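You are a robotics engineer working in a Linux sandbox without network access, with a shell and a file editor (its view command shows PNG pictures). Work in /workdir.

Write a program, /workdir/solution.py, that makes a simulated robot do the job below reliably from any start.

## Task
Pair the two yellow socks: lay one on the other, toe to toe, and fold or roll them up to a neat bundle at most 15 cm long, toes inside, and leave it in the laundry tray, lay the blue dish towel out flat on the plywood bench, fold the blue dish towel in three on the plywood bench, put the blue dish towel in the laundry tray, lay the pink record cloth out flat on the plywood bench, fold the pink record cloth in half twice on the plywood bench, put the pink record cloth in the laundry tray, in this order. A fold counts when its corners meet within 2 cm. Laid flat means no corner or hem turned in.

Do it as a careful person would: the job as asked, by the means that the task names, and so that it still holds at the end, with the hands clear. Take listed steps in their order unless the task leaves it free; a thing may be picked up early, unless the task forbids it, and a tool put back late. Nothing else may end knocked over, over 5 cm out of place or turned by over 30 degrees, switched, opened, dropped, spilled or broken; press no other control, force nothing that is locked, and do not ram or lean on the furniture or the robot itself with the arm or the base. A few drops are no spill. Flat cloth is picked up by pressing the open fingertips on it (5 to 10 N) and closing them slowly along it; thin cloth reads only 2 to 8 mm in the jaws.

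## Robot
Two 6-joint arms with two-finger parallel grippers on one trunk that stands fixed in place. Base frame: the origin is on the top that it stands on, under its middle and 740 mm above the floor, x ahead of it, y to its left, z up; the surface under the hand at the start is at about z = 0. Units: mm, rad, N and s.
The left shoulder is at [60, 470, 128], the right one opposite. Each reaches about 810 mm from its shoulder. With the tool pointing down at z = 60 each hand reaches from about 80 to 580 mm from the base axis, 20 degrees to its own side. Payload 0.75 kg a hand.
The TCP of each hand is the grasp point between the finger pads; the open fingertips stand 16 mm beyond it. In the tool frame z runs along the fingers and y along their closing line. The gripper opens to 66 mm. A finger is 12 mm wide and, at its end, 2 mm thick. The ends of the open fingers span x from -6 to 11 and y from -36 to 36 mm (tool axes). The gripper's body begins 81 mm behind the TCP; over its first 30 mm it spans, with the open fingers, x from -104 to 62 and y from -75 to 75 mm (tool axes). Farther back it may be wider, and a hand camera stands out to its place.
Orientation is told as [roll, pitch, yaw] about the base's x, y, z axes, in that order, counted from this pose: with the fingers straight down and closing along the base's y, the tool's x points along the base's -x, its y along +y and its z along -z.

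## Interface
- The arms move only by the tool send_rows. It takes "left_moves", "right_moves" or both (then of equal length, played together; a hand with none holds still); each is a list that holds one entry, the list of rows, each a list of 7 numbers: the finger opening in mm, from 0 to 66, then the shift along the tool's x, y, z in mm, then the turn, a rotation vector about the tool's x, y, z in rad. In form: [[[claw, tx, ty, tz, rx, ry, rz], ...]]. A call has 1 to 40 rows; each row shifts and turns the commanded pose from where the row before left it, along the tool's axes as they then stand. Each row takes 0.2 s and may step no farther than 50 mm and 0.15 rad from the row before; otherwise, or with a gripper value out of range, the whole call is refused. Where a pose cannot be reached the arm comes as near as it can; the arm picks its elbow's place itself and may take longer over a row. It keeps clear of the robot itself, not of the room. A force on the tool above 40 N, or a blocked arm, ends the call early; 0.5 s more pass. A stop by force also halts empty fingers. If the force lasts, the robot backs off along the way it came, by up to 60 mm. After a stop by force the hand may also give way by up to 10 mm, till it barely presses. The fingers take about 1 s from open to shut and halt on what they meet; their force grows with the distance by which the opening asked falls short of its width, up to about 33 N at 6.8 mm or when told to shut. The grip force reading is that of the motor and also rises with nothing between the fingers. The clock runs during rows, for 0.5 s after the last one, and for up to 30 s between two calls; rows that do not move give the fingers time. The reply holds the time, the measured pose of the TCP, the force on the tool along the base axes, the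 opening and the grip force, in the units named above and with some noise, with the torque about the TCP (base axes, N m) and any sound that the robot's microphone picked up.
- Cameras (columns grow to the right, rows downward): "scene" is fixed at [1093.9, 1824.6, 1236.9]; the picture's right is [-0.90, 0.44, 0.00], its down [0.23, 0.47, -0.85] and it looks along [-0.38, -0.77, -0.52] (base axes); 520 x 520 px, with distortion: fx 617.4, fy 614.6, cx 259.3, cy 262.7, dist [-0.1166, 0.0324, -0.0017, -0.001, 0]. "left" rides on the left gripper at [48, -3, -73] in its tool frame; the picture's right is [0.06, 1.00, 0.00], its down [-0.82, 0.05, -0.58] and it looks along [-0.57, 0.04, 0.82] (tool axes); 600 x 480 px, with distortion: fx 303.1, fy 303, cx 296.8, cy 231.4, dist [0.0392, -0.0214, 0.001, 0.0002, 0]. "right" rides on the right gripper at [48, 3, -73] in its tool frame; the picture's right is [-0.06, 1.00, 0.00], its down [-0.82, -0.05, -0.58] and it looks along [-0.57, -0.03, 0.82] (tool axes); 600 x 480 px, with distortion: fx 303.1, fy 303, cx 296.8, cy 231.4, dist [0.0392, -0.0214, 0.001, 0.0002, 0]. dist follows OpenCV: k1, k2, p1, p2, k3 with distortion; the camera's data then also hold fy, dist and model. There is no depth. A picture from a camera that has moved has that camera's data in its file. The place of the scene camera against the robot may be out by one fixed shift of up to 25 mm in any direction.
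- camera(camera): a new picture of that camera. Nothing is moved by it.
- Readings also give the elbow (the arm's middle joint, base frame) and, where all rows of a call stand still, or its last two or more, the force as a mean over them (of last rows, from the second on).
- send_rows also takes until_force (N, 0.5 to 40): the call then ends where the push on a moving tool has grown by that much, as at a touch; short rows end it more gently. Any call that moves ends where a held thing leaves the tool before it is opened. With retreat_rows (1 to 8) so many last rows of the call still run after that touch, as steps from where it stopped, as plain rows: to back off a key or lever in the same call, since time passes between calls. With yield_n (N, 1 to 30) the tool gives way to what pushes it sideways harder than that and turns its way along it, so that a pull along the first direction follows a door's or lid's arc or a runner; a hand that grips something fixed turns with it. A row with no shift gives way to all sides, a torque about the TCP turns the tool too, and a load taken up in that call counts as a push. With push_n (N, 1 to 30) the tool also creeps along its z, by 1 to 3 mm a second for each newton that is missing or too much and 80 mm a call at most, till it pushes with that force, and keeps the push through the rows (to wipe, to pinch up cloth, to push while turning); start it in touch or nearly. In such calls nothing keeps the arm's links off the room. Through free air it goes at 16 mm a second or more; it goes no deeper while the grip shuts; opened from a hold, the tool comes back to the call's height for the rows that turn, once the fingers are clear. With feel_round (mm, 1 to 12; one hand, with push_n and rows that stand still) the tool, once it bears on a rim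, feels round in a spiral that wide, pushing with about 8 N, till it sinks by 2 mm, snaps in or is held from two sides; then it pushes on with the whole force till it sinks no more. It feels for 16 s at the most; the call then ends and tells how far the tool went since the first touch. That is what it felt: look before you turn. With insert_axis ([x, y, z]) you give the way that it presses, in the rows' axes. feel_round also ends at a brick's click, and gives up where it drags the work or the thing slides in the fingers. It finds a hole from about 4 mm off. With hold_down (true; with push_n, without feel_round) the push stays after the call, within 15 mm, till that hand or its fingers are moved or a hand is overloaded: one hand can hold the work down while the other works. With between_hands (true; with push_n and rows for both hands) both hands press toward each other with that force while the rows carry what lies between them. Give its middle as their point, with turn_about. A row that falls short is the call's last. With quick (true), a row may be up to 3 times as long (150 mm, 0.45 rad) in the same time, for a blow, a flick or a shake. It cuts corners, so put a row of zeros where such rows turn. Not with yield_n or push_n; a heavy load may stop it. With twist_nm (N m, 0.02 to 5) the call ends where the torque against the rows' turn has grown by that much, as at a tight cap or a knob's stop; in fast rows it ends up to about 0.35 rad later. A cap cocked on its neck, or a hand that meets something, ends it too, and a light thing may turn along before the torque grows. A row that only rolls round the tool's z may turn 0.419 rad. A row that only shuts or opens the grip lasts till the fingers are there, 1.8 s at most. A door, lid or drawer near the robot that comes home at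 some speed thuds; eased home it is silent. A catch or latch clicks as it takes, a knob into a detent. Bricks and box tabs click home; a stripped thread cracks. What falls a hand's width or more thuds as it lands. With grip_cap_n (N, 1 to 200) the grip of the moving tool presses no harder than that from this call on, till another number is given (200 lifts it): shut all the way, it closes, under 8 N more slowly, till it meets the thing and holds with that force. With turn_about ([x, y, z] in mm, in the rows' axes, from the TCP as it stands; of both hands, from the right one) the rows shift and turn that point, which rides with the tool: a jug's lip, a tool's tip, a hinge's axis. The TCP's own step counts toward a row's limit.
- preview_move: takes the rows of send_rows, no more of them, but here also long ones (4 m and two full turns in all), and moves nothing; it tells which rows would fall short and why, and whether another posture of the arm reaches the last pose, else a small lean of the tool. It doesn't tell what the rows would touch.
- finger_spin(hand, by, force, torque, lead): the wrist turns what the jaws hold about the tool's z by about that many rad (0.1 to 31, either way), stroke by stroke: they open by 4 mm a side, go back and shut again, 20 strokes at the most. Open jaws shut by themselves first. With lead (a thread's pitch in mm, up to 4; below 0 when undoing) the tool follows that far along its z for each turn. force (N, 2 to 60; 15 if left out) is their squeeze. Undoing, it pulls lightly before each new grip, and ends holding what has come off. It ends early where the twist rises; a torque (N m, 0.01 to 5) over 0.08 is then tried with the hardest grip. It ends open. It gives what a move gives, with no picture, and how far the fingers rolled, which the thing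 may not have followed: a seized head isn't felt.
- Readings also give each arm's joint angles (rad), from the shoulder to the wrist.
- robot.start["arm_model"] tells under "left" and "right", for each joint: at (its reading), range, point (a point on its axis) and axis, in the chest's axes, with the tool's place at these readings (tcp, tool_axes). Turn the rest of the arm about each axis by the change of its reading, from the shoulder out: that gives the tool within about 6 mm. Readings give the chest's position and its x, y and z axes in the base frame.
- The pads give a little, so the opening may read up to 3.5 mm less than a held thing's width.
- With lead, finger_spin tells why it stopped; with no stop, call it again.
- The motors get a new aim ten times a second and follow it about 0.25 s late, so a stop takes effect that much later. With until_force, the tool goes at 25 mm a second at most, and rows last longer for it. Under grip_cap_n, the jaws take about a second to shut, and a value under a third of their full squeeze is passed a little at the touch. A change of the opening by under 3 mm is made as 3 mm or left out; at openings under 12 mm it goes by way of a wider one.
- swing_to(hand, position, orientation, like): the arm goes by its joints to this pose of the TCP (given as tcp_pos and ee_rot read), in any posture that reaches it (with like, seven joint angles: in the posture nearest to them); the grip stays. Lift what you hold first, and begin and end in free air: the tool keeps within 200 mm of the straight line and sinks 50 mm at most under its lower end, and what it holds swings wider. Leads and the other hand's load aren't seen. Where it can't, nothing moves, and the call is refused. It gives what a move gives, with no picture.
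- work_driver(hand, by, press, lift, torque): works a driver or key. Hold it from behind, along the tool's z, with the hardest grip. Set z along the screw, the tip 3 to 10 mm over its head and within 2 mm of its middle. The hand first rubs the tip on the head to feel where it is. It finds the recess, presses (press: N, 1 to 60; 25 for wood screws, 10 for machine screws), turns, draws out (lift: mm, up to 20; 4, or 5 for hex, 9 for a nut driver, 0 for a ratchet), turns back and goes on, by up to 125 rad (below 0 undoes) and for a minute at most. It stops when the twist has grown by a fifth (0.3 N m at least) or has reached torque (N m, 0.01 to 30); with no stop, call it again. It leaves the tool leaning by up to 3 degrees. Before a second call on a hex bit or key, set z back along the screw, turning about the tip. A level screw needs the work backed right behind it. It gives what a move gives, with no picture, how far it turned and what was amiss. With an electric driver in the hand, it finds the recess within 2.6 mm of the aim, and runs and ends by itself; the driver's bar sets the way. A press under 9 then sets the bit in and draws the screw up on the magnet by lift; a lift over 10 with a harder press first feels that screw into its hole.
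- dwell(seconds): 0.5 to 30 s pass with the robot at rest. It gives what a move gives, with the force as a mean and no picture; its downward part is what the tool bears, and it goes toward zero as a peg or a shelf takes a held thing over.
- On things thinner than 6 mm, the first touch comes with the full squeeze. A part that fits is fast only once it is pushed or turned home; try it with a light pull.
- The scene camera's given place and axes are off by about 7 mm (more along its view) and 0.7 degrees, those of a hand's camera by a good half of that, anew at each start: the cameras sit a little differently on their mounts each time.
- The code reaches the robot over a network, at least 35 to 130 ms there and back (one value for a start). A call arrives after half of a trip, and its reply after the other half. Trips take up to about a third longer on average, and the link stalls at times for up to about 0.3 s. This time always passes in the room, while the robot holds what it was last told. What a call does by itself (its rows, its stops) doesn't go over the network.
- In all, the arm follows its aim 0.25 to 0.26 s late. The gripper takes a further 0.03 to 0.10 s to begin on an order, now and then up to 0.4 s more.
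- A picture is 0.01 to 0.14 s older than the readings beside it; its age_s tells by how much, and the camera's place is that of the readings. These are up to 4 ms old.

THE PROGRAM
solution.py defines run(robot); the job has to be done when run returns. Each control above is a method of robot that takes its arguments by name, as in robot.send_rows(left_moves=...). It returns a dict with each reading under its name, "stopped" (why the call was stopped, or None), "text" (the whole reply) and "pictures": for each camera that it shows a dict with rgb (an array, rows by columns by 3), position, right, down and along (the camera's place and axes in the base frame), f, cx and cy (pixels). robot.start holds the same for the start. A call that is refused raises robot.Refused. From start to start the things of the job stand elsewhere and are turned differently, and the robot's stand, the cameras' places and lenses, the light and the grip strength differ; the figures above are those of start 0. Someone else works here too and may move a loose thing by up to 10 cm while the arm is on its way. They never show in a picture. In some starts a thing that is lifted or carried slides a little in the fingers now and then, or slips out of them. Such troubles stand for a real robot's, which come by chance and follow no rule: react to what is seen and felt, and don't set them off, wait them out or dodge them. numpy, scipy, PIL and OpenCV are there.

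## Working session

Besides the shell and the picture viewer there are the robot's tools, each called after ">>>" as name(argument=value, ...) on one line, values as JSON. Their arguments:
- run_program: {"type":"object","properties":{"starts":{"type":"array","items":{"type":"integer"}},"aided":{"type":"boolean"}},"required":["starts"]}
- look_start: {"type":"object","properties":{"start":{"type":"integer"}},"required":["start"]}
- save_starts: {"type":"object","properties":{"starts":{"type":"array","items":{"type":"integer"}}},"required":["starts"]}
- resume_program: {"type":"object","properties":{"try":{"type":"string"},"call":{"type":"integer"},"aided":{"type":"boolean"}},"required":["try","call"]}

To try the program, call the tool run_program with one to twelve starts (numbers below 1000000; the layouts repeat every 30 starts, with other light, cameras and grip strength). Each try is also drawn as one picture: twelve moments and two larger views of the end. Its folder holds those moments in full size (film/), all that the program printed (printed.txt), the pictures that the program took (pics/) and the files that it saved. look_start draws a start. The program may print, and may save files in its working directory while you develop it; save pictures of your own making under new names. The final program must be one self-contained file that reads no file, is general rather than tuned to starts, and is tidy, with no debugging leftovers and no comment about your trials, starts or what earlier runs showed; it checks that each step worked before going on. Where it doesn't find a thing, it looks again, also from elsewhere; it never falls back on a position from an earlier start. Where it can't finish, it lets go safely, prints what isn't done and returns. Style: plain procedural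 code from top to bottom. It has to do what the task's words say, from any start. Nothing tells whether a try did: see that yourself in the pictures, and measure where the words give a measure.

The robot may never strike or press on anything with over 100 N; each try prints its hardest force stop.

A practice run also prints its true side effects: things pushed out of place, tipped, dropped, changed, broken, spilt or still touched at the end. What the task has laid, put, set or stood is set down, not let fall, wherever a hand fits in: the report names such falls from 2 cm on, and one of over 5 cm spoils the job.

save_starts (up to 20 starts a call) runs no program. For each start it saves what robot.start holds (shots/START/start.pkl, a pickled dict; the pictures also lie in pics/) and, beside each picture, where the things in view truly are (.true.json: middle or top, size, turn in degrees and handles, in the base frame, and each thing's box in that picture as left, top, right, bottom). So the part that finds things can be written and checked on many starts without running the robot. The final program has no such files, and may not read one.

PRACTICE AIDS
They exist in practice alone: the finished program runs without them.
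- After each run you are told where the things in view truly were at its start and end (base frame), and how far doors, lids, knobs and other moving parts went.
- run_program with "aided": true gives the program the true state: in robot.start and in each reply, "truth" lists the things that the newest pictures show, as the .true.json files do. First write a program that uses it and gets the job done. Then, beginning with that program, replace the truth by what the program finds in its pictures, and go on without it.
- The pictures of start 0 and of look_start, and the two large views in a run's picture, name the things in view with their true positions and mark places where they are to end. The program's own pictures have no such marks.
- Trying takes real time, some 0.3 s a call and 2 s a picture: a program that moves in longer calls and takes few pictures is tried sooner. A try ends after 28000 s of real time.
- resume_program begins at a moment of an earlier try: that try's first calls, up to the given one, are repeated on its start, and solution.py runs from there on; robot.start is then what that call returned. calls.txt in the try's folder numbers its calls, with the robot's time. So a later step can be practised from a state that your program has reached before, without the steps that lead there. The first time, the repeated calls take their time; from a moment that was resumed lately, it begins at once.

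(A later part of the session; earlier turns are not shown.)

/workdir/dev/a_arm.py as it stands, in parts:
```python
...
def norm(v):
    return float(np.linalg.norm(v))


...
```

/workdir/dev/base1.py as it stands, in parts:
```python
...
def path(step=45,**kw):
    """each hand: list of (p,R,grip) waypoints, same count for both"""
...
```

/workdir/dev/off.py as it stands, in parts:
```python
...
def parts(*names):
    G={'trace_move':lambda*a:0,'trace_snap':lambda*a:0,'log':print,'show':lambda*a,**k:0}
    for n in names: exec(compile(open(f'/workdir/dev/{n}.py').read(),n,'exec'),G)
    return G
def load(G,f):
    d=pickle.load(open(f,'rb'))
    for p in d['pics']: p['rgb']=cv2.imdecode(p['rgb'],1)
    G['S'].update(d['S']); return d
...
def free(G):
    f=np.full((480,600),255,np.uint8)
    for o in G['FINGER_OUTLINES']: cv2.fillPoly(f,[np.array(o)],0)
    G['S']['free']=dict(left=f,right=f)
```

```bash
cd /workdir/runs; for s in 67 71 83 84 80 72 66 74 61; do echo "== $s"; grep -E "^RES (pinch|fold|scooped)" 026_start$s/log.txt | grep -B1 -E "^RES (fold|scooped)" | grep pinch | sed -E 's/lean=\[[^]]*\]//g' | cut -c1-200; done
```

```text
== 67
RES pinch 66.0 7 15.0 {'left': 'err=[0. 2.] z=9 F=12.3 -> 13.4/33.4  roll=0.000'}
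RES pinch 52 7 0.0 {'left': 'err=[0. 2.] z=2 F=12.6 -> 2.1/13.0  roll=0.000', 'right': 'err=[-0. -0.] z=4 F=15.5 -> 1.9/32.6  roll=0.000'}
RES pinch 52 7 0.0 {'left': 'err=[-0.  2.] z=0 F=10.7 -> 3.1/15.7  roll=0.000'}
RES pinch 58 7 8.0 {'left': 'err=[-1.  1.] z=4 F=10.9 -> 2.7/27.1  roll=0.000'}
== 71
RES pinch 40 7 0.0 {'left': 'err=[-0.  1.] z=4 F=11.6 -> 1.8/30.2  roll=0.000', 'right': 'err=[-0. -2.] z=2 F=9.4 -> 1.8/30.0  roll=0.000'}
RES pinch 40 7 0.0 {'left': 'err=[2. 3.] z=5 F=10.1 -> 1.8/29.6  roll=0.000'}
== 83
RES pinch 52 7 0.0 {'left': 'err=[-1.  1.] z=8 F=9.6 -> 2.4/4.5  roll=0.000', 'right': 'err=[-0. -2.] z=2 F=13.3 -> 1.9/32.0  roll=0.000'}
RES pinch 52 7 0.0 {'left': 'err=[1. 3.] z=8 F=10.2 -> 2.0/31.7  roll=0.000'}
RES pinch 58 7 8.0 {'left': 'err=[-1.  1.] z=9 F=7.7 -> 1.5/32.3  roll=0.000'}
== 84
RES pinch 52 7 0.0 {'left': 'err=[1. 3.] z=4 F=12.5 -> 2.2/9.5  roll=0.000', 'right': 'err=[ 3. -3.] z=4 F=13.3 -> 2.2/8.3  roll=0.000'}
RES pinch 52 7 0.0 {'left': 'err=[2. 2.] z=4 F=9.6 -> 2.0/5.8  roll=0.000'}
== 80
RES pinch 40 7 0.0 {'left': 'err=[1. 1.] z=-0 F=11.7 -> 1.9/26.5  roll=0.000', 'right': 'err=[-2.  0.] z=4 F=8.4 -> 1.9/10.3  roll=0.000'}
== 72
RES pinch 66.0 7 15.0 {'left': 'err=[-0.  2.] z=5 F=10.0 -> 8.3/17.0  roll=0.000'}
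RES pinch 52 10 0.0 {'right': 'err=[-1. -1.] z=6 F=10.8 -> 1.9/27.1  roll=0.000'}
== 66
RES pinch 40 7 0.0 {'left': 'err=[4. 1.] z=5 F=8.9 -> 2.2/33.1  roll=0.000', 'right': 'err=[ 1. -3.] z=1 F=7.3 -> 2.2/32.7  roll=0.020'}
RES pinch 58 7 6.0 {'left': 'err=[-2.  1.] z=6 F=10.7 -> 2.2/32.7  roll=0.000'}
== 74
RES pinch 52 7 0.0 {'left': 'err=[-1.  3.] z=6 F=8.4 -> 2.2/14.0  roll=0.000', 'right': 'err=[-0. -0.] z=4 F=13.9 -> 2.9/4.1  roll=0.000'}
RES pinch 58 7 6.0 {'left': 'err=[2. 1.] z=6 F=7.2 -> 2.4/33.1  roll=0.000'}
== 61
RES pinch 66.0 7 15.0 {'left': 'err=[-1.  0.] z=12 F=9.3 -> 8.0/16.6  roll=0.000'}
RES pinch 40 7 0.0 {'left': 'err=[2. 2.] z=2 F=13.2 -> 2.1/27.3  roll=0.000', 'right': 'err=[ 1. -2.] z=6 F=11.6 -> 2.1/26.1  roll=0.000'}
```

```bash
cd /workdir/runs; grep -n "RES fold" 026_start71/log.txt | cut -c1-40; awk '/RES size/{c++} c==1' 026_start71/log.txt | head -24 | cut -c1-220; awk '/RES size/{c++} c==1' 026_start67/log.txt | head -24 | cut -c1-220
```

```text
146:RES fold [1. 0.] [[254.0, -135.0], [
176:RES fold [0. 1.] [[429.0, -125.0], [
RES size [132.11 262.4 ] fill 0.99 sides [[128.0, 131.0], [261.0, 257.0]] off [[7, -6], [6, -1], [5, -3], [7, -7]] view 21 t 171.2 [[302, 126, 1], [307, -130, 1], [306, -132, 1], [302, 125, 3]] open 0.51 top 7.0 size Non
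[133] rows=6 t=173.5 real=956  | l [364.  24. 149.] [ 0.02 -0.    0.  ] lag[ 2.  2. -1.] Fz=-1.5 op=65.8/0.1 | r [ 271. -438.  261.] [ 0.3  -0.    0.01] lag[0. 1. 1.] Fz=2.9 op=66.1/0.0
[134] cam left
    drift left [ 2. -4.] 0.99
[135] rows=1 t=175.1 real=961  | l [369.  -1.  61.] [ 0.02  0.   -0.  ] lag[5. 2. 1.] Fz=1.5 op=39.5/0.1
[136] rows=1 t=175.9 real=963  | l [370.  -1.  25.] [ 0.02  0.   -0.  ] lag[5. 1. 4.] Fz=2.4 op=39.5/0.0
[137] rows=3 t=177.1 real=968  | l [367.   1.   5.] [ 0.03  0.01 -0.01] lag[9. 2. 6.] Fz=10.1 op=39.5/0.1
[138] rows=12 t=180.2 real=991  | l [367.  34.  21.] [ 0.03 -0.02  0.02] lag[  3.   0. -13.] Fz=-2.0 op=1.8/29.6
RES pinch 40 7 0.0 {'left': 'err=[2. 3.] z=5 F=10.1 -> 1.8/29.6 lean=[0. 0.] roll=0.000'}
RES fold [0. 1.] [[429.0, -125.0], [301.0, -129.0], [425.0, 132.0], [295.0, 132.0]] here {'left': array([ 2., -4.])} view 22 t 180.2 [[312, 143, 1], [309, -117, 1], [288, -86, 1], [321, 135, 3]] open 0.45 top 33.0 size N
[139] cam left
[140] rows=4 t=181.7 real=1003  | l [368. -89. 153.] [ 0.    0.   -0.58] lag[ 5.  1. -6.] Fz=1.6 op=1.8/29.7
[141] cam left
RES hang view 22 t 181.7 [[445, -53, 1], [333, -121, 1], [325, -78, 35], [350, -69, 33]] open 0.18 top 161.0 size None
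[142] rows=13 t=185.1 real=1020  | l [365. 101.  21.] [ 0.01 -0.01 -0.59] lag[ 2.  1. -5.] Fz=-2.4 op=1.8/29.8
[143] rows=1 t=186.0 real=1024  | l [362. 109.  12.] [ 0.01 -0.01 -0.59] lag[ 1. -0. -6.] Fz=-1.9 op=1.8/29.8
RES down {'left': array([-1., -1.,  4.])}
[144] rows=3 t=187.6 real=1030  | l [365. 141.  73.] [ 0.01 -0.   -0.6 ] lag[ 3. -0. -5.] Fz=-1.3 op=29.7/0.0
[145] rows=7 t=189.7 real=1036  | l [372. 219. 339.] [-1.56  0.08 -0.17] lag[ 2.  1. -1.] Fz=-3.9 op=65.8/0.1 | r [ 372. -214.  339.] [1.56 0.08 0.17] lag[ 1. -2. -1.] Fz=-6.4 op=66.1/0.2
[146] cam left
[147] cam right
RES size [134. 264.] fill 0.97 sides [[132.0, 126.0], [261.0, 265.0]] off [[7, -4], [9, -1], [7, -6], [2, -7]] view 59 t 305.2 [[305, -133, 3], [307, -130, 1], [305, 126, 1], [300, 125, 3]] open 0.5 top 16.0 size None
[247] rows=5 t=307.2 real=1809  | l [363.  24. 148.] [0.01 0.   0.01] lag[ 1. -2. -1.] Fz=-3.4 op=65.9/0.1 | r [ 270. -436.  259.] [0.31 0.   0.  ] lag[-1.  4. -1.] Fz=2.0 op=65.5/0.0
[248] cam left
    drift left [2. 2.] 0.97
[249] rows=1 t=308.6 real=1813  | l [368.   0.  61.] [0.01 0.01 0.  ] lag[ 3. -2.  1.] Fz=1.7 op=52.1/0.1
[250] rows=1 t=309.6 real=1816  | l [368.   1.  19.] [0.01 0.01 0.  ] lag[ 2. -1.  2.] Fz=1.5 op=52.1/0.1
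[251] rows=3 t=310.8 real=1821  | l [364.   4.   0.] [0.01 0.01 0.  ] lag[ 5. -2.  5.] Fz=10.7 op=52.1/0.3
[252] rows=12 t=313.8 real=1845  | l [364.  42.  16.] [ 0.01 -0.01  0.02] lag[ -0.  -2. -14.] Fz=-1.7 op=3.1/15.7
RES pinch 52 7 0.0 {'left': 'err=[-0.  2.] z=0 F=10.7 -> 3.1/15.7 lean=[0. 0.] roll=0.000'}
RES fold [0. 1.] [[430.0, -133.0], [298.0, -129.0], [424.0, 132.0], [298.0, 132.0]] here {'left': array([2., 2.])} view 60 t 313.8 [[303, -72, 2], [304, -71, 1], [295, 132, 1], [292, 130, 5]] open 0.4 top 43.0 size None
[253] cam left
[254] rows=4 t=315.3 real=1864  | l [366. -88. 156.] [-0.    0.   -0.58] lag[ 2.  2. -3.] Fz=-1.6 op=2.9/15.8
[255] cam left
RES hang view 60 t 315.3 [[299, -109, 53], [302, -100, 50], [301, -97, 45], [317, -85, 42]] open 0.11 top 174.0 size None
[256] rows=13 t=318.6 real=1886  | l [366.  99.  20.] [-0.01 -0.01 -0.59] lag[ 2. -1. -6.] Fz=-0.9 op=3.1/15.8
[257] rows=1 t=319.5 real=1890  | l [365. 109.  11.] [-0.01 -0.01 -0.59] lag[ 2. -2. -3.] Fz=-0.1 op=3.1/15.3
RES down {'left': array([ 1., -1.,  3.])}
[258] rows=3 t=321.1 real=1897  | l [366. 143.  68.] [ 0.   -0.   -0.59] lag[ 4. -2. -6.] Fz=-2.5 op=30.0/0.0
[259] rows=7 t=323.2 real=1901  | l [371. 215. 340.] [-1.56  0.08 -0.16] lag[1. 1. 0.] Fz=-6.8 op=65.5/0.2 | r [ 366. -219.  336.] [1.57 0.08 0.15] lag[-5. -3. -4.] Fz=-4.7 op=65.5/0.2
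[260] cam left
[261] cam right
```

```bash
cd /workdir/runs; for r in 022 023 026; do grep -h -E "^RES size \[1[2-5][0-9][.0-9]* +(2[6-9]|30)" ${r}_start*/log.txt | grep -E "sides" | sed -E 's/view [0-9]+ t [0-9.]+ //; s/open.*//' | cut -c5-200; echo; done
```

```text
size [133.55 269.37] fill 0.96 sides [[132.0, 125.0], [266.0, 267.0]] off [[-3, 1], [3, 2], [21, 9], [-9, -17]] [[186, 196, 1], [173, -68, 5], [191, -61, 22], [180, 178, 19]] 
size [130.26 272.26] fill 0.96 sides [[123.0, 131.0], [264.0, 270.0]] off [[56, 2], [34, 9], [5, 0], [8, -7]] [[252, 196, 6], [224, -61, 5], [195, -70, 1], [204, 187, 4]] 
size [137.21 279.23] fill 0.98 sides [[135.0, 134.0], [274.0, 275.0]] off [[12, 3], [22, 5], [-4, 3], [-23, -21]] [[316, 163, 18], [313, -109, 18], [422, -111, 17], [415, 140, 2]] 
size [147.21 282.21] fill 0.96 sides [[150.0, 135.0], [275.0, 273.0]] off [[15, -6], [29, 4], [-16, 3], [-32, -15]] [[336, 569, 39], [313, 307, 20], [418, 296, 14], [424, 550, 8]] 

size [137.08 281.09] fill 0.99 sides [[132.0, 137.0], [279.0, 279.0]] off [[11, 1], [18, 15], [2, 4], [-10, -1]] [[300, 151, 3], [300, -114, 21], [417, -130, 11], [416, 143, 15]] 
size [147.94 295.18] fill 0.79 sides [[157.0, 299.0], [480.0, 196.0]] off [[-83, 46], [24, 23], [-5, 37], [-10, 101]] [[292, 522, 8], [256, 320, 22], [383, 317, 12], [365, 577, 5]] 
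size [138.11 281.45] fill 0.99 sides [[131.0, 138.0], [279.0, 280.0]] off [[10, 4], [12, -12], [-8, -3], [-17, 7]] [[301, -101, 12], [352, 158, 3], [468, 143, 14], [404, -121, 25]] 
size [137.97 279.41] fill 0.98 sides [[133.0, 135.0], [272.0, 279.0]] off [[-4, 13], [-19, -18], [-1, 1], [2, 14]] [[445, -105, 5], [406, 142, 21], [290, 147, 13], [318, -112, 12]] 
size [139.27 282.12] fill 0.98 sides [[141.0, 132.0], [281.0, 274.0]] off [[-11, 10], [-18, -22], [-3, 0], [2, 20]] [[489, 339, 10], [390, 566, 27], [278, 550, 16], [369, 303, 17]] 
size [134.07 281.67] fill 0.98 sides [[130.0, 130.0], [278.0, 275.0]] off [[8, -13], [8, 0], [1, 5], [4, -19]] [[310, 155, 9], [310, -111, 4], [433, -113, 9], [436, 138, 5]] 
size [133.47 261.12] fill 0.99 sides [[129.0, 132.0], [258.0, 259.0]] off [[2, -2], [-18, 16], [-1, 0], [-4, 6]] [[436, -71, 1], [416, -53, 21], [420, 190, 1], [417, 196, 1]] 
size [137.27 273.68] fill 0.98 sides [[135.0, 135.0], [267.0, 270.0]] off [[-7, -11], [-15, -6], [6, -3], [7, 0]] [[424, -148, 15], [457, 124, 15], [343, 139, 11], [304, -122, 5]] 
size [138.52 286.83] fill 0.98 sides [[136.0, 134.0], [280.0, 286.0]] off [[-10, 5], [-4, -13], [18, 1], [1, 10]] [[497, 276, 22], [455, 540, 24], [346, 527, 5], [374, 260, 10]] 
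size [141.55 261.71] fill 0.95 sides [[133.0, 137.0], [255.0, 258.0]] off [[-35, 1], [-24, -6], [-6, -12], [-10, -22]] [[392, 205, 2], [387, -59, 1], [405, -65, 1], [417, 182, 17]] 
size [133.05 271.94] fill 0.96 sides [[127.0, 132.0], [259.0, 272.0]] off [[-1, -3], [-1, -7], [0, 5], [8, 3]] [[410, 196, 4], [410, 192, 15], [401, -69, 16], [409, -71, 3]] 
size [145.24 274.65] fill 0.95 sides [[141.0, 138.0], [267.0, 273.0]] off [[24, 1], [-5, 6], [2, -3], [24, -9]] [[219, -68, 2], [190, -63, 1], [179, 194, 9], [201, 188, 3]] 
size [131.54 274.03] fill 0.99 sides [[128.0, 130.0], [267.0, 274.0]] off [[0, 4], [5, 8], [0, -6], [-2, 0]] [[225, -108, 6], [230, -104, 5], [192, 148, 11], [190, 154, 1]] 

size [142. 278.] fill 0.99 sides [[144.0, 137.0], [281.0, 273.0]] off [[7, 4], [7, 9], [13, 15], [10, -2]] [[578, 130, 1], [585, -138, 1], [447, -140, 8], [444, 124, 15]] 
size [134. 264.] fill 0.97 sides [[132.0, 126.0], [261.0, 265.0]] off [[7, -4], [9, -1], [7, -6], [2, -7]] [[305, -133, 3], [307, -130, 1], [305, 126, 1], [300, 125, 3]] 
size [132.11 262.4 ] fill 0.99 sides [[128.0, 131.0], [261.0, 257.0]] off [[7, -6], [6, -1], [5, -3], [7, -7]] [[302, 126, 1], [307, -130, 1], [306, -132, 1], [302, 125, 3]] 
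size [141.28 297.13] fill 0.96 sides [[141.0, 130.0], [298.0, 289.0]] off [[-13, -4], [-1, 27], [-1, 7], [-11, -8]] [[438, 162, 6], [428, -104, 11], [569, -128, 1], [569, 146, 10]] 
size [140.   299.26] fill 0.87 sides [[125.0, 139.0], [282.0, 278.0]] off [[43, 21], [-1, 48], [30, 1], [2, -22]] [[332, 153, 2], [298, -102, 12], [329, -149, 6], [291, 110, 1]] 
size [140.   299.26] fill 0.87 sides [[125.0, 139.0], [282.0, 278.0]] off [[43, 21], [-1, 48], [30, 1], [2, -22]] [[332, 153, 2], [298, -102, 12], [329, -149, 6], [291, 110, 1]] 
size [133.73 260.34] fill 0.97 sides [[126.0, 132.0], [256.0, 257.0]] off [[8, 6], [7, -4], [-1, -2], [-5, 2]] [[304, 136, 1], [303, 126, 16], [301, -128, 1], [297, -124, 2]] 
size [133.92 278.08] fill 0.99 sides [[129.0, 135.0], [273.0, 277.0]] off [[4, -9], [5, -11], [-3, 4], [12, 25]] [[302, 129, 6], [303, 127, 4], [295, -131, 1], [310, -110, 3]] 
```

```bash
cd /workdir/dev; sed -n '/^def pinch/,/^def sight/p' old4/c_hand.py; sed -n '/^def put_in_tray/,$p' old4/c_hand.py; cat mos.py pk.py
```

```text
def pinch(shape, targets, inward, opening, top):
    """Pinches a thing at the targets. A hand that comes up empty tries again: tilted, harder and a little farther in."""
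    closing = {h: across(heading(p[3])) for h, p in targets.items()}
    sense = {h: np.sign(closing[h] @ inward[h]) for h in targets}
    empty = list(targets)
    for tilt, inset, force in ((0.0, 0, 7), (0.04, 6, 10), (-0.035, 10, 10)):
        trials = {}
        for hand in empty:
            p, along = levelled(hand, targets[hand]), heading(targets[hand][3])
            p = shifted(p, inset * along * np.sign(along @ (shape['centre'] - p[:2])))
            trials[hand] = tilted(p, tilt * sense[hand] * closing[hand])
        if not sweep_up(trials, {h: sense[h] * closing[h] for h in empty}, opening, top, force):
            break
        for hand in filter(holds, empty):
            S['roll'][hand] = float(np.clip(S['roll'][hand] + 0.5 * tilt * sense[hand] * (top == 0), -0.05, 0.05))
        empty = [h for h in targets if not holds(h)]
        if not empty:
            return True
    return False


def sight(shape, poses, grips):
def put_in_tray(shape, inward, out, side, top=10):
    """Takes a folded thing by the end from which `inward` leads into it and lays it in the tray; returns it anew."""
    find_tray(tray_pictures())
    way, thick = S['tray']['side'], top > 20
    for attempt in range(4):
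        grip, behind = end_grip(shape, inward, 48)
        turn = wrap(2 * (angle_of(way) - angle_of(grip[1]))) / 2
        if abs(inward[0]) > 0.7: turn = wrap(angle_of(-way) - angle_of(grip[1]))  #DEV
        if take(shape, {'left': grip}, {'left': turn}, OPEN, top, 0.1 if thick else 0.03):
            break
        shape = find(shape['colour'], look_at(shape['centre']), shape['height'])[0]
    else:
        return shape
    rim, goal = in_tray(out, -TRAY_SIZE[1] / 2), in_tray(out, side + (behind - DEPTH) / 2)
    place = moved_to('left', goal, TRAY_FLOOR + max(10, top / 2), turn)
    if not thick:
        # A folded cloth is drawn over the rim, since its layers would part if it hung.
        path = (rim - 60 * way, 90), (rim + 35 * way, 90), (goal - 15 * way, 36)
        set_down([{'left': pose(xy, z, place[3]), 'speed': 150} for xy, z in path], {'left': place}, 30)
    elif carry(*hoist({'left': pose(rim + 20 * way, behind + 95, place[3])})):
        spread({'left': place}, goal - rim - 20 * way, behind, 44)
    else:
        put_down(['left'])
    pics = tray_pictures()
    find_tray(pics)
    return find(shape['colour'], pics, shape['height'] + TRAY_FLOOR)[0]


def lies_in_tray(shape):
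    return beyond_rim(shape['line'], S['tray']).max() < 6
"""mos.py RUN_DIR name lo hi [scale] [step]: top-view mosaics of the saved looks with the true corners"""
import sys,glob; sys.path.insert(0,'/workdir/dev')
from off import *
G=parts('a_arm','b_cam','d_see'); free(G)
def one(f,name,k,box):
    d=load(G,f); m=mosaic(G,d['pics']); m=np.clip(255*(m/255.)**0.75,0,255).astype(np.uint8)
    m=cv2.resize(m,None,fx=k,fy=k,interpolation=cv2.INTER_CUBIC)
    for n,v in d['truth'].items():
        if name in n:
            for t in v:
                for i,c in enumerate(t.get('own_corners',[])):
                    cv2.circle(m,tuple(px(G,c,k).tolist()),3,(255,0,0),1); cv2.putText(m,str(i),tuple((px(G,c,k)+[4,-3]).tolist()),0,0.4,(255,0,0),1)
    a,b=px(G,box[:2],k),px(G,box[2:],k); m=np.ascontiguousarray(m[a[1]:b[1],a[0]:b[0]])
    cv2.putText(m,f.split('/')[-2][4:]+' '+f.split('/')[-1][:4],(3,14),0,0.5,(0,255,0),1); return m
if __name__=='__main__':
    name=sys.argv[1]; k=float(sys.argv[2]); box=[60,-330,700,330]; ims=[]
    for a in sys.argv[3:]:
        if a.startswith('box='): box=[float(v) for v in a[4:].split(',')]; continue
        run,sel=a.split(':'); fs=sorted(glob.glob(f'/workdir/runs/{run}/v*.pkl'))
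        idx=[]
        for s in sel.split(','):
            if '-' in s[1:]: lo,hi=s.split('-'); idx+=list(range(int(lo),min(int(hi),len(fs))+1))
            else: idx.append(int(s) if int(s)>0 else len(fs)+1+int(s))
        ims+=[one(fs[i-1],name,k,box) for i in idx]
    tile(ims,min(len(ims),max(1,1900//ims[0].shape[1])))
import sys,glob; sys.path.insert(0,'/workdir/dev')
from off import *
fs=sorted(glob.glob(f'/workdir/runs/{sys.argv[1]}/p[0-9]*.png')); k=int(sys.argv[2])
if len(sys.argv)>3: fs=eval('fs['+sys.argv[3]+']')
s=min(1,1900/330/k)
tile([cv2.resize(cv2.imread(f),None,fx=s,fy=s,interpolation=cv2.INTER_AREA) for f in fs],k,rgb=False)
```

```bash
cd /workdir/runs; for s in 34 38 39 40 48 46 52 55 57; do echo "== $s"; grep -E "^RES (pinch|size|down)" 023_start$s/log.txt | sed -E 's/lean=\[[^]]*\]//g; s/ sides.*//' | awk '/^RES size/{if(p)print p" | "d; print; p=""} /^RES pinch/{p=$0} /^RES down/{d=$0}' | cut -c1-220 | grep -v "right" | tail -5; done
```

```text
== 34
RES size [270.   281.96] fill 0.98
RES size [137.08 281.09] fill 0.99
RES pinch 66.0 7 {'left': 'err=[-3.  3.] z=2 F=7.2 -> 11.9/21.8 off=[2. 3.]  roll=0.000'} | RES down {'left': array([3., 1., 3.])}
RES size [147.94 295.18] fill 0.79
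RES size [274.01 279.54] fill 0.98
== 38
RES size [272.04 279.76] fill 0.93
RES size [138.11 281.45] fill 0.99
RES pinch 66.0 7 {'left': 'err=[0. 2.] z=4 F=11.9 -> 9.9/28.8 off=[2. 5.]  roll=0.000'} | RES down {'left': array([-1., -1.,  3.])}
RES size [190.85 323.88] fill 0.73
== 39
RES size [274.23 278.7 ] fill 0.98
RES size [137.97 279.41] fill 0.98
RES pinch 66.0 7 {'left': 'err=[-1.  0.] z=4 F=12.0 -> 4.0/23.5 off=[3. 2.]  roll=0.000'} | RES down {'left': array([-0., -2.,  4.])}
RES size [139.27 282.12] fill 0.98
== 40
RES size [273.93 278.4 ] fill 0.99
RES size [134.07 281.67] fill 0.98
RES pinch 66.0 7 {'left': 'err=[-2.  1.] z=3 F=12.4 -> 9.5/21.8 off=[-2.  2.]  roll=0.000'} | RES down {'left': array([ 5., -0.,  6.])}
RES size [175.38 342.39] fill 0.73
== 48
RES size [141.55 261.71] fill 0.95
RES pinch 66.0 7 {'left': 'err=[-2. -2.] z=5 F=13.2 -> 3.7/26.0 off=[1. 3.]  roll=0.000'} | RES down {'left': array([-0.,  1.,  3.])}
RES size [140.6  148.92] fill 0.93
RES pinch 66.0 7 {'left': 'err=[-0.  4.] z=3 F=12.8 -> 3.2/6.9 off=[4. 2.]  roll=0.000'} | RES down {'left': array([ 0., -4.,  6.])}
RES size [150.2  151.09] fill 0.97
== 46
RES size [133.47 261.12] fill 0.99
RES pinch 66.0 7 {'left': 'err=[-1.  1.] z=5 F=12.0 -> 3.2/21.8 off=[-3.  4.]  roll=0.000'} | RES down {'left': array([2., 4., 5.])}
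RES size [132.34 136.25] fill 0.96
RES pinch 66.0 7 {'left': 'err=[ 1. -0.] z=5 F=9.3 -> 2.8/21.7 off=[-1.  2.]  roll=0.000'} | RES down {'left': array([-1.,  0.,  9.])}
RES size [138.95 143.96] fill 0.94
== 52
RES size [133.05 271.94] fill 0.96
RES pinch 66.0 7 {'left': 'err=[-0.  1.] z=5 F=12.6 -> 3.5/24.7 off=[2. 3.]  roll=0.000'} | RES down {'left': array([ 0., -1.,  5.])}
RES size [140.56 140.59] fill 0.97
RES pinch 66.0 7 {'left': 'err=[ 0. -0.] z=5 F=12.1 -> 8.8/25.4 off=[3. 2.]  roll=0.000'} | RES down {'left': array([1., 0., 6.])}
RES size [140.12 143.3 ] fill 0.93
== 55
RES size [145.24 274.65] fill 0.95
RES pinch 66.0 7 {'left': 'err=[-0.  3.] z=5 F=17.8 -> 4.4/7.2 off=[3. 6.]  roll=0.000'} | RES down {'left': array([ 1., -1.,  5.])}
RES size [136.92 151.73] fill 0.97
RES pinch 66.0 7 {'left': 'err=[2. 2.] z=6 F=10.0 -> 3.0/7.7 off=[4. 6.]  roll=0.000'} | RES down {'left': array([-0.,  0.,  6.])}
RES size [131.91 155.1 ] fill 0.97
== 57
RES size [131.54 274.03] fill 0.99
RES pinch 66.0 7 {'left': 'err=[-1.  3.] z=5 F=14.8 -> 6.7/9.2 off=[4. 4.]  roll=0.000'} | RES down {'left': array([ 2., -0.,  4.])}
RES size [136.52 136.88] fill 0.98
RES pinch 66.0 7 {'left': 'err=[1. 1.] z=6 F=8.1 -> 2.9/5.0 off=[8. 1.]  roll=0.000'} | RES down {'left': array([-2., -2.,  7.])}
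RES size [132.99 142.07] fill 0.94
```

```bash
cd /workdir/dev; cat off.py; grep -m3 -B3 -A1 "RES pinch 60 7 0 " ../runs/026_start71/log.txt | cut -c1-170 | head; cat > t22.py <<'E'
import sys,glob; sys.path.insert(0,'/workdir/dev')
from off import *
G=parts('a_arm','b_cam','d_see'); free(G)
for run,vs in (('026_start61',(32,38)),('026_start65',(28,34)),('026_start67',(33,39)),('026_start72',(40,52)),('023_start39',(33,39)),('023_start30',(41,)),('023_start33',(70,)),('023_start42',(35,))):
    fs=sorted(glob.glob(f'/workdir/runs/{run}/v*.pkl'))
    for v in vs:
        d=load(G,fs[v-1]); out=[]
        for h in (22,32):
            s=G['patches'](d['pics'],'yellow',h)[0]; L=s['line']
            out.append((G['size_of'](s).round(0).tolist(), round(np.linalg.norm(L[:,None]-L[None],axis=-1).max())))
        print(run,v,out,[ {k:t[k] for k in t if k in('top_z','size','length','extent')} for t in d['truth']['yellow sock']])
print(d['truth']['yellow sock'][0])
E
python3 t22.py
```

```text
"""offline helpers: load the parts and saved pictures"""
import pickle,glob,cv2,numpy as np,os
def parts(*names):
    G={'trace_move':lambda*a:0,'trace_snap':lambda*a:0,'log':print,'show':lambda*a,**k:0}
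    for n in names: exec(compile(open(f'/workdir/dev/{n}.py').read(),n,'exec'),G)
    return G
def load(G,f):
    d=pickle.load(open(f,'rb'))
    for p in d['pics']: p['rgb']=cv2.imdecode(p['rgb'],1)
    G['S'].update(d['S']); return d
def tile(ims,k,name='/workdir/pics/v.png',rgb=True):
    h=max(i.shape[0] for i in ims); w=max(i.shape[1] for i in ims); a=[]
    for i in ims:
        c=np.zeros((h,w,3),np.uint8); c[:i.shape[0],:i.shape[1]]=i if i.ndim==3 else i[...,None]; a.append(c)
    while len(a)%k: a.append(a[0]*0)
    im=np.vstack([np.hstack(a[i:i+k]) for i in range(0,len(a),k)]); cv2.imwrite(name,im[...,::-1] if rgb else im)
def mosaic(G,pics,z=2.):
    t=0;w=0
    for p in pics:
        rgb,wt=G['warped'](p,z); t=t+rgb*wt[...,None]; w=w+wt
    return np.ascontiguousarray(np.clip(t/(w[...,None]+1e-12),0,255).astype(np.uint8))
def px(G,p,k=1): 
    q=((np.asarray(p)[...,:2]-G['ORIGIN'])/G['CELL']+0.5)*k-0.5; return np.round(q[...,::-1]).astype(np.int32)
def free(G):
    f=np.full((480,600),255,np.uint8)
    for o in G['FINGER_OUTLINES']: cv2.fillPoly(f,[np.array(o)],0)
    G['S']['free']=dict(left=f,right=f)
[24] rows=1 t=19.4 real=76  | l [235.  97.  61.] [-1.14  0.01  0.  ] lag[2. 0. 3.] Fz=2.6 op=59.8/0.1
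[25] rows=5 t=21.0 real=82  | l [234.  97.   4.] [-1.14  0.01 -0.01] lag[ 4. -1.  9.] Fz=15.4 op=59.8/0.1
[26] rows=12 t=26.2 real=126  | l [231. 101.  23.] [-1.14 -0.01  0.03] lag[ -2.   4. -12.] Fz=-3.8 op=3.8/29.9
RES pinch 60 7 0 {'left': 'err=[1. 0.] z=4 F=15.4 -> 3.8/29.9 lean=[ 0. -0.] roll=0.000'}
[27] rows=15 t=29.9 real=172  | l [528. 519.  53.] [-0.  0. -0.] lag[ 0. -1.  3.] Fz=1.0 op=3.8/30.1
--
[31] rows=1 t=36.0 real=198  | l [165. 255.  64.] [-1.12  0.01  0.  ] lag[ 1. -2.  4.] Fz=2.3 op=59.8/0.1
[32] rows=5 t=37.8 real=212  | l [165. 257.   7.] [-1.12  0.02 -0.01] lag[ 3. -4.  8.] Fz=23.0 op=59.8/0.1
[33] rows=12 t=41.9 real=273  | l [164. 260.  33.] [-1.11 -0.    0.02] lag[-1.  3. -4.] Fz=-4.4 op=7.7/18.4
RES pinch 60 7 0 {'left': 'err=[ 1. -0.] z=7 F=23.0 -> 7.7/18.4 lean=[ 0. -0.] roll=0.000'}
026_start61 32 [([106.0, 108.0], 135), ([104.0, 117.0], 142)] [{'top_z': 53.0}, {'top_z': 46.0}]
026_start61 38 [([95.0, 117.0], 130), ([93.0, 114.0], 127)] [{'top_z': 70.0}, {'top_z': 58.0}]
026_start65 28 [([87.0, 123.0], 129), ([85.0, 135.0], 137)] [{'top_z': 46.0}, {'top_z': 36.0}]
026_start65 34 [([86.0, 98.0], 110), ([84.0, 96.0], 107)] [{'top_z': 48.0}, {'top_z': 40.0}]
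026_start67 33 [([98.0, 125.0], 141), ([97.0, 132.0], 148)] [{'top_z': 45.0}, {'top_z': 40.0}]
026_start67 39 [([109.0, 110.0], 134), ([106.0, 107.0], 130)] [{'top_z': 45.0}, {'top_z': 41.0}]
026_start72 40 [([120.0, 125.0], 147), ([121.0, 135.0], 152)] [{'top_z': 55.0}, {'top_z': 50.0}]
026_start72 52 [([110.0, 142.0], 153), ([106.0, 140.0], 149)] [{'top_z': 66.0}, {'top_z': 57.0}]
023_start39 33 [([98.0, 112.0], 124), ([95.0, 121.0], 124)] [{'top_z': 44.0}, {'top_z': 38.0}]
023_start39 39 [([112.0, 127.0], 144), ([110.0, 124.0], 140)] [{'top_z': 60.0}, {'top_z': 55.0}]
023_start30 41 [([97.0, 119.0], 135), ([96.0, 129.0], 135)] [{'top_z': 59.0}, {'top_z': 43.0}]
023_start33 70 [([110.0, 118.0], 144), ([113.0, 119.0], 149)] [{'top_z': 43.0}, {'top_z': 44.0}]
023_start42 35 [([107.0, 118.0], 128), ([104.0, 115.0], 128)] [{'top_z': 45.0}, {'top_z': 31.0}]
{'name': 'yellow sock', 'centre': [328.0, -24.0, 17.0], 'corners': [[250.0, -44.0, 33.0], [300.0, -77.0, 33.0], [384.0, -17.0, 12.0], [310.0, 45.0, 11.0]], 'top_z': 45.0, 'own_corners': [[347.0, -51.0, 23.0], [273.0, -46.0, 1.0], [250.0, -44.0, 33.0], [300.0, -76.0, 41.0]], 'lies_open': 0.35, 'neck': [367.0, -62.0, 10.0]}
```

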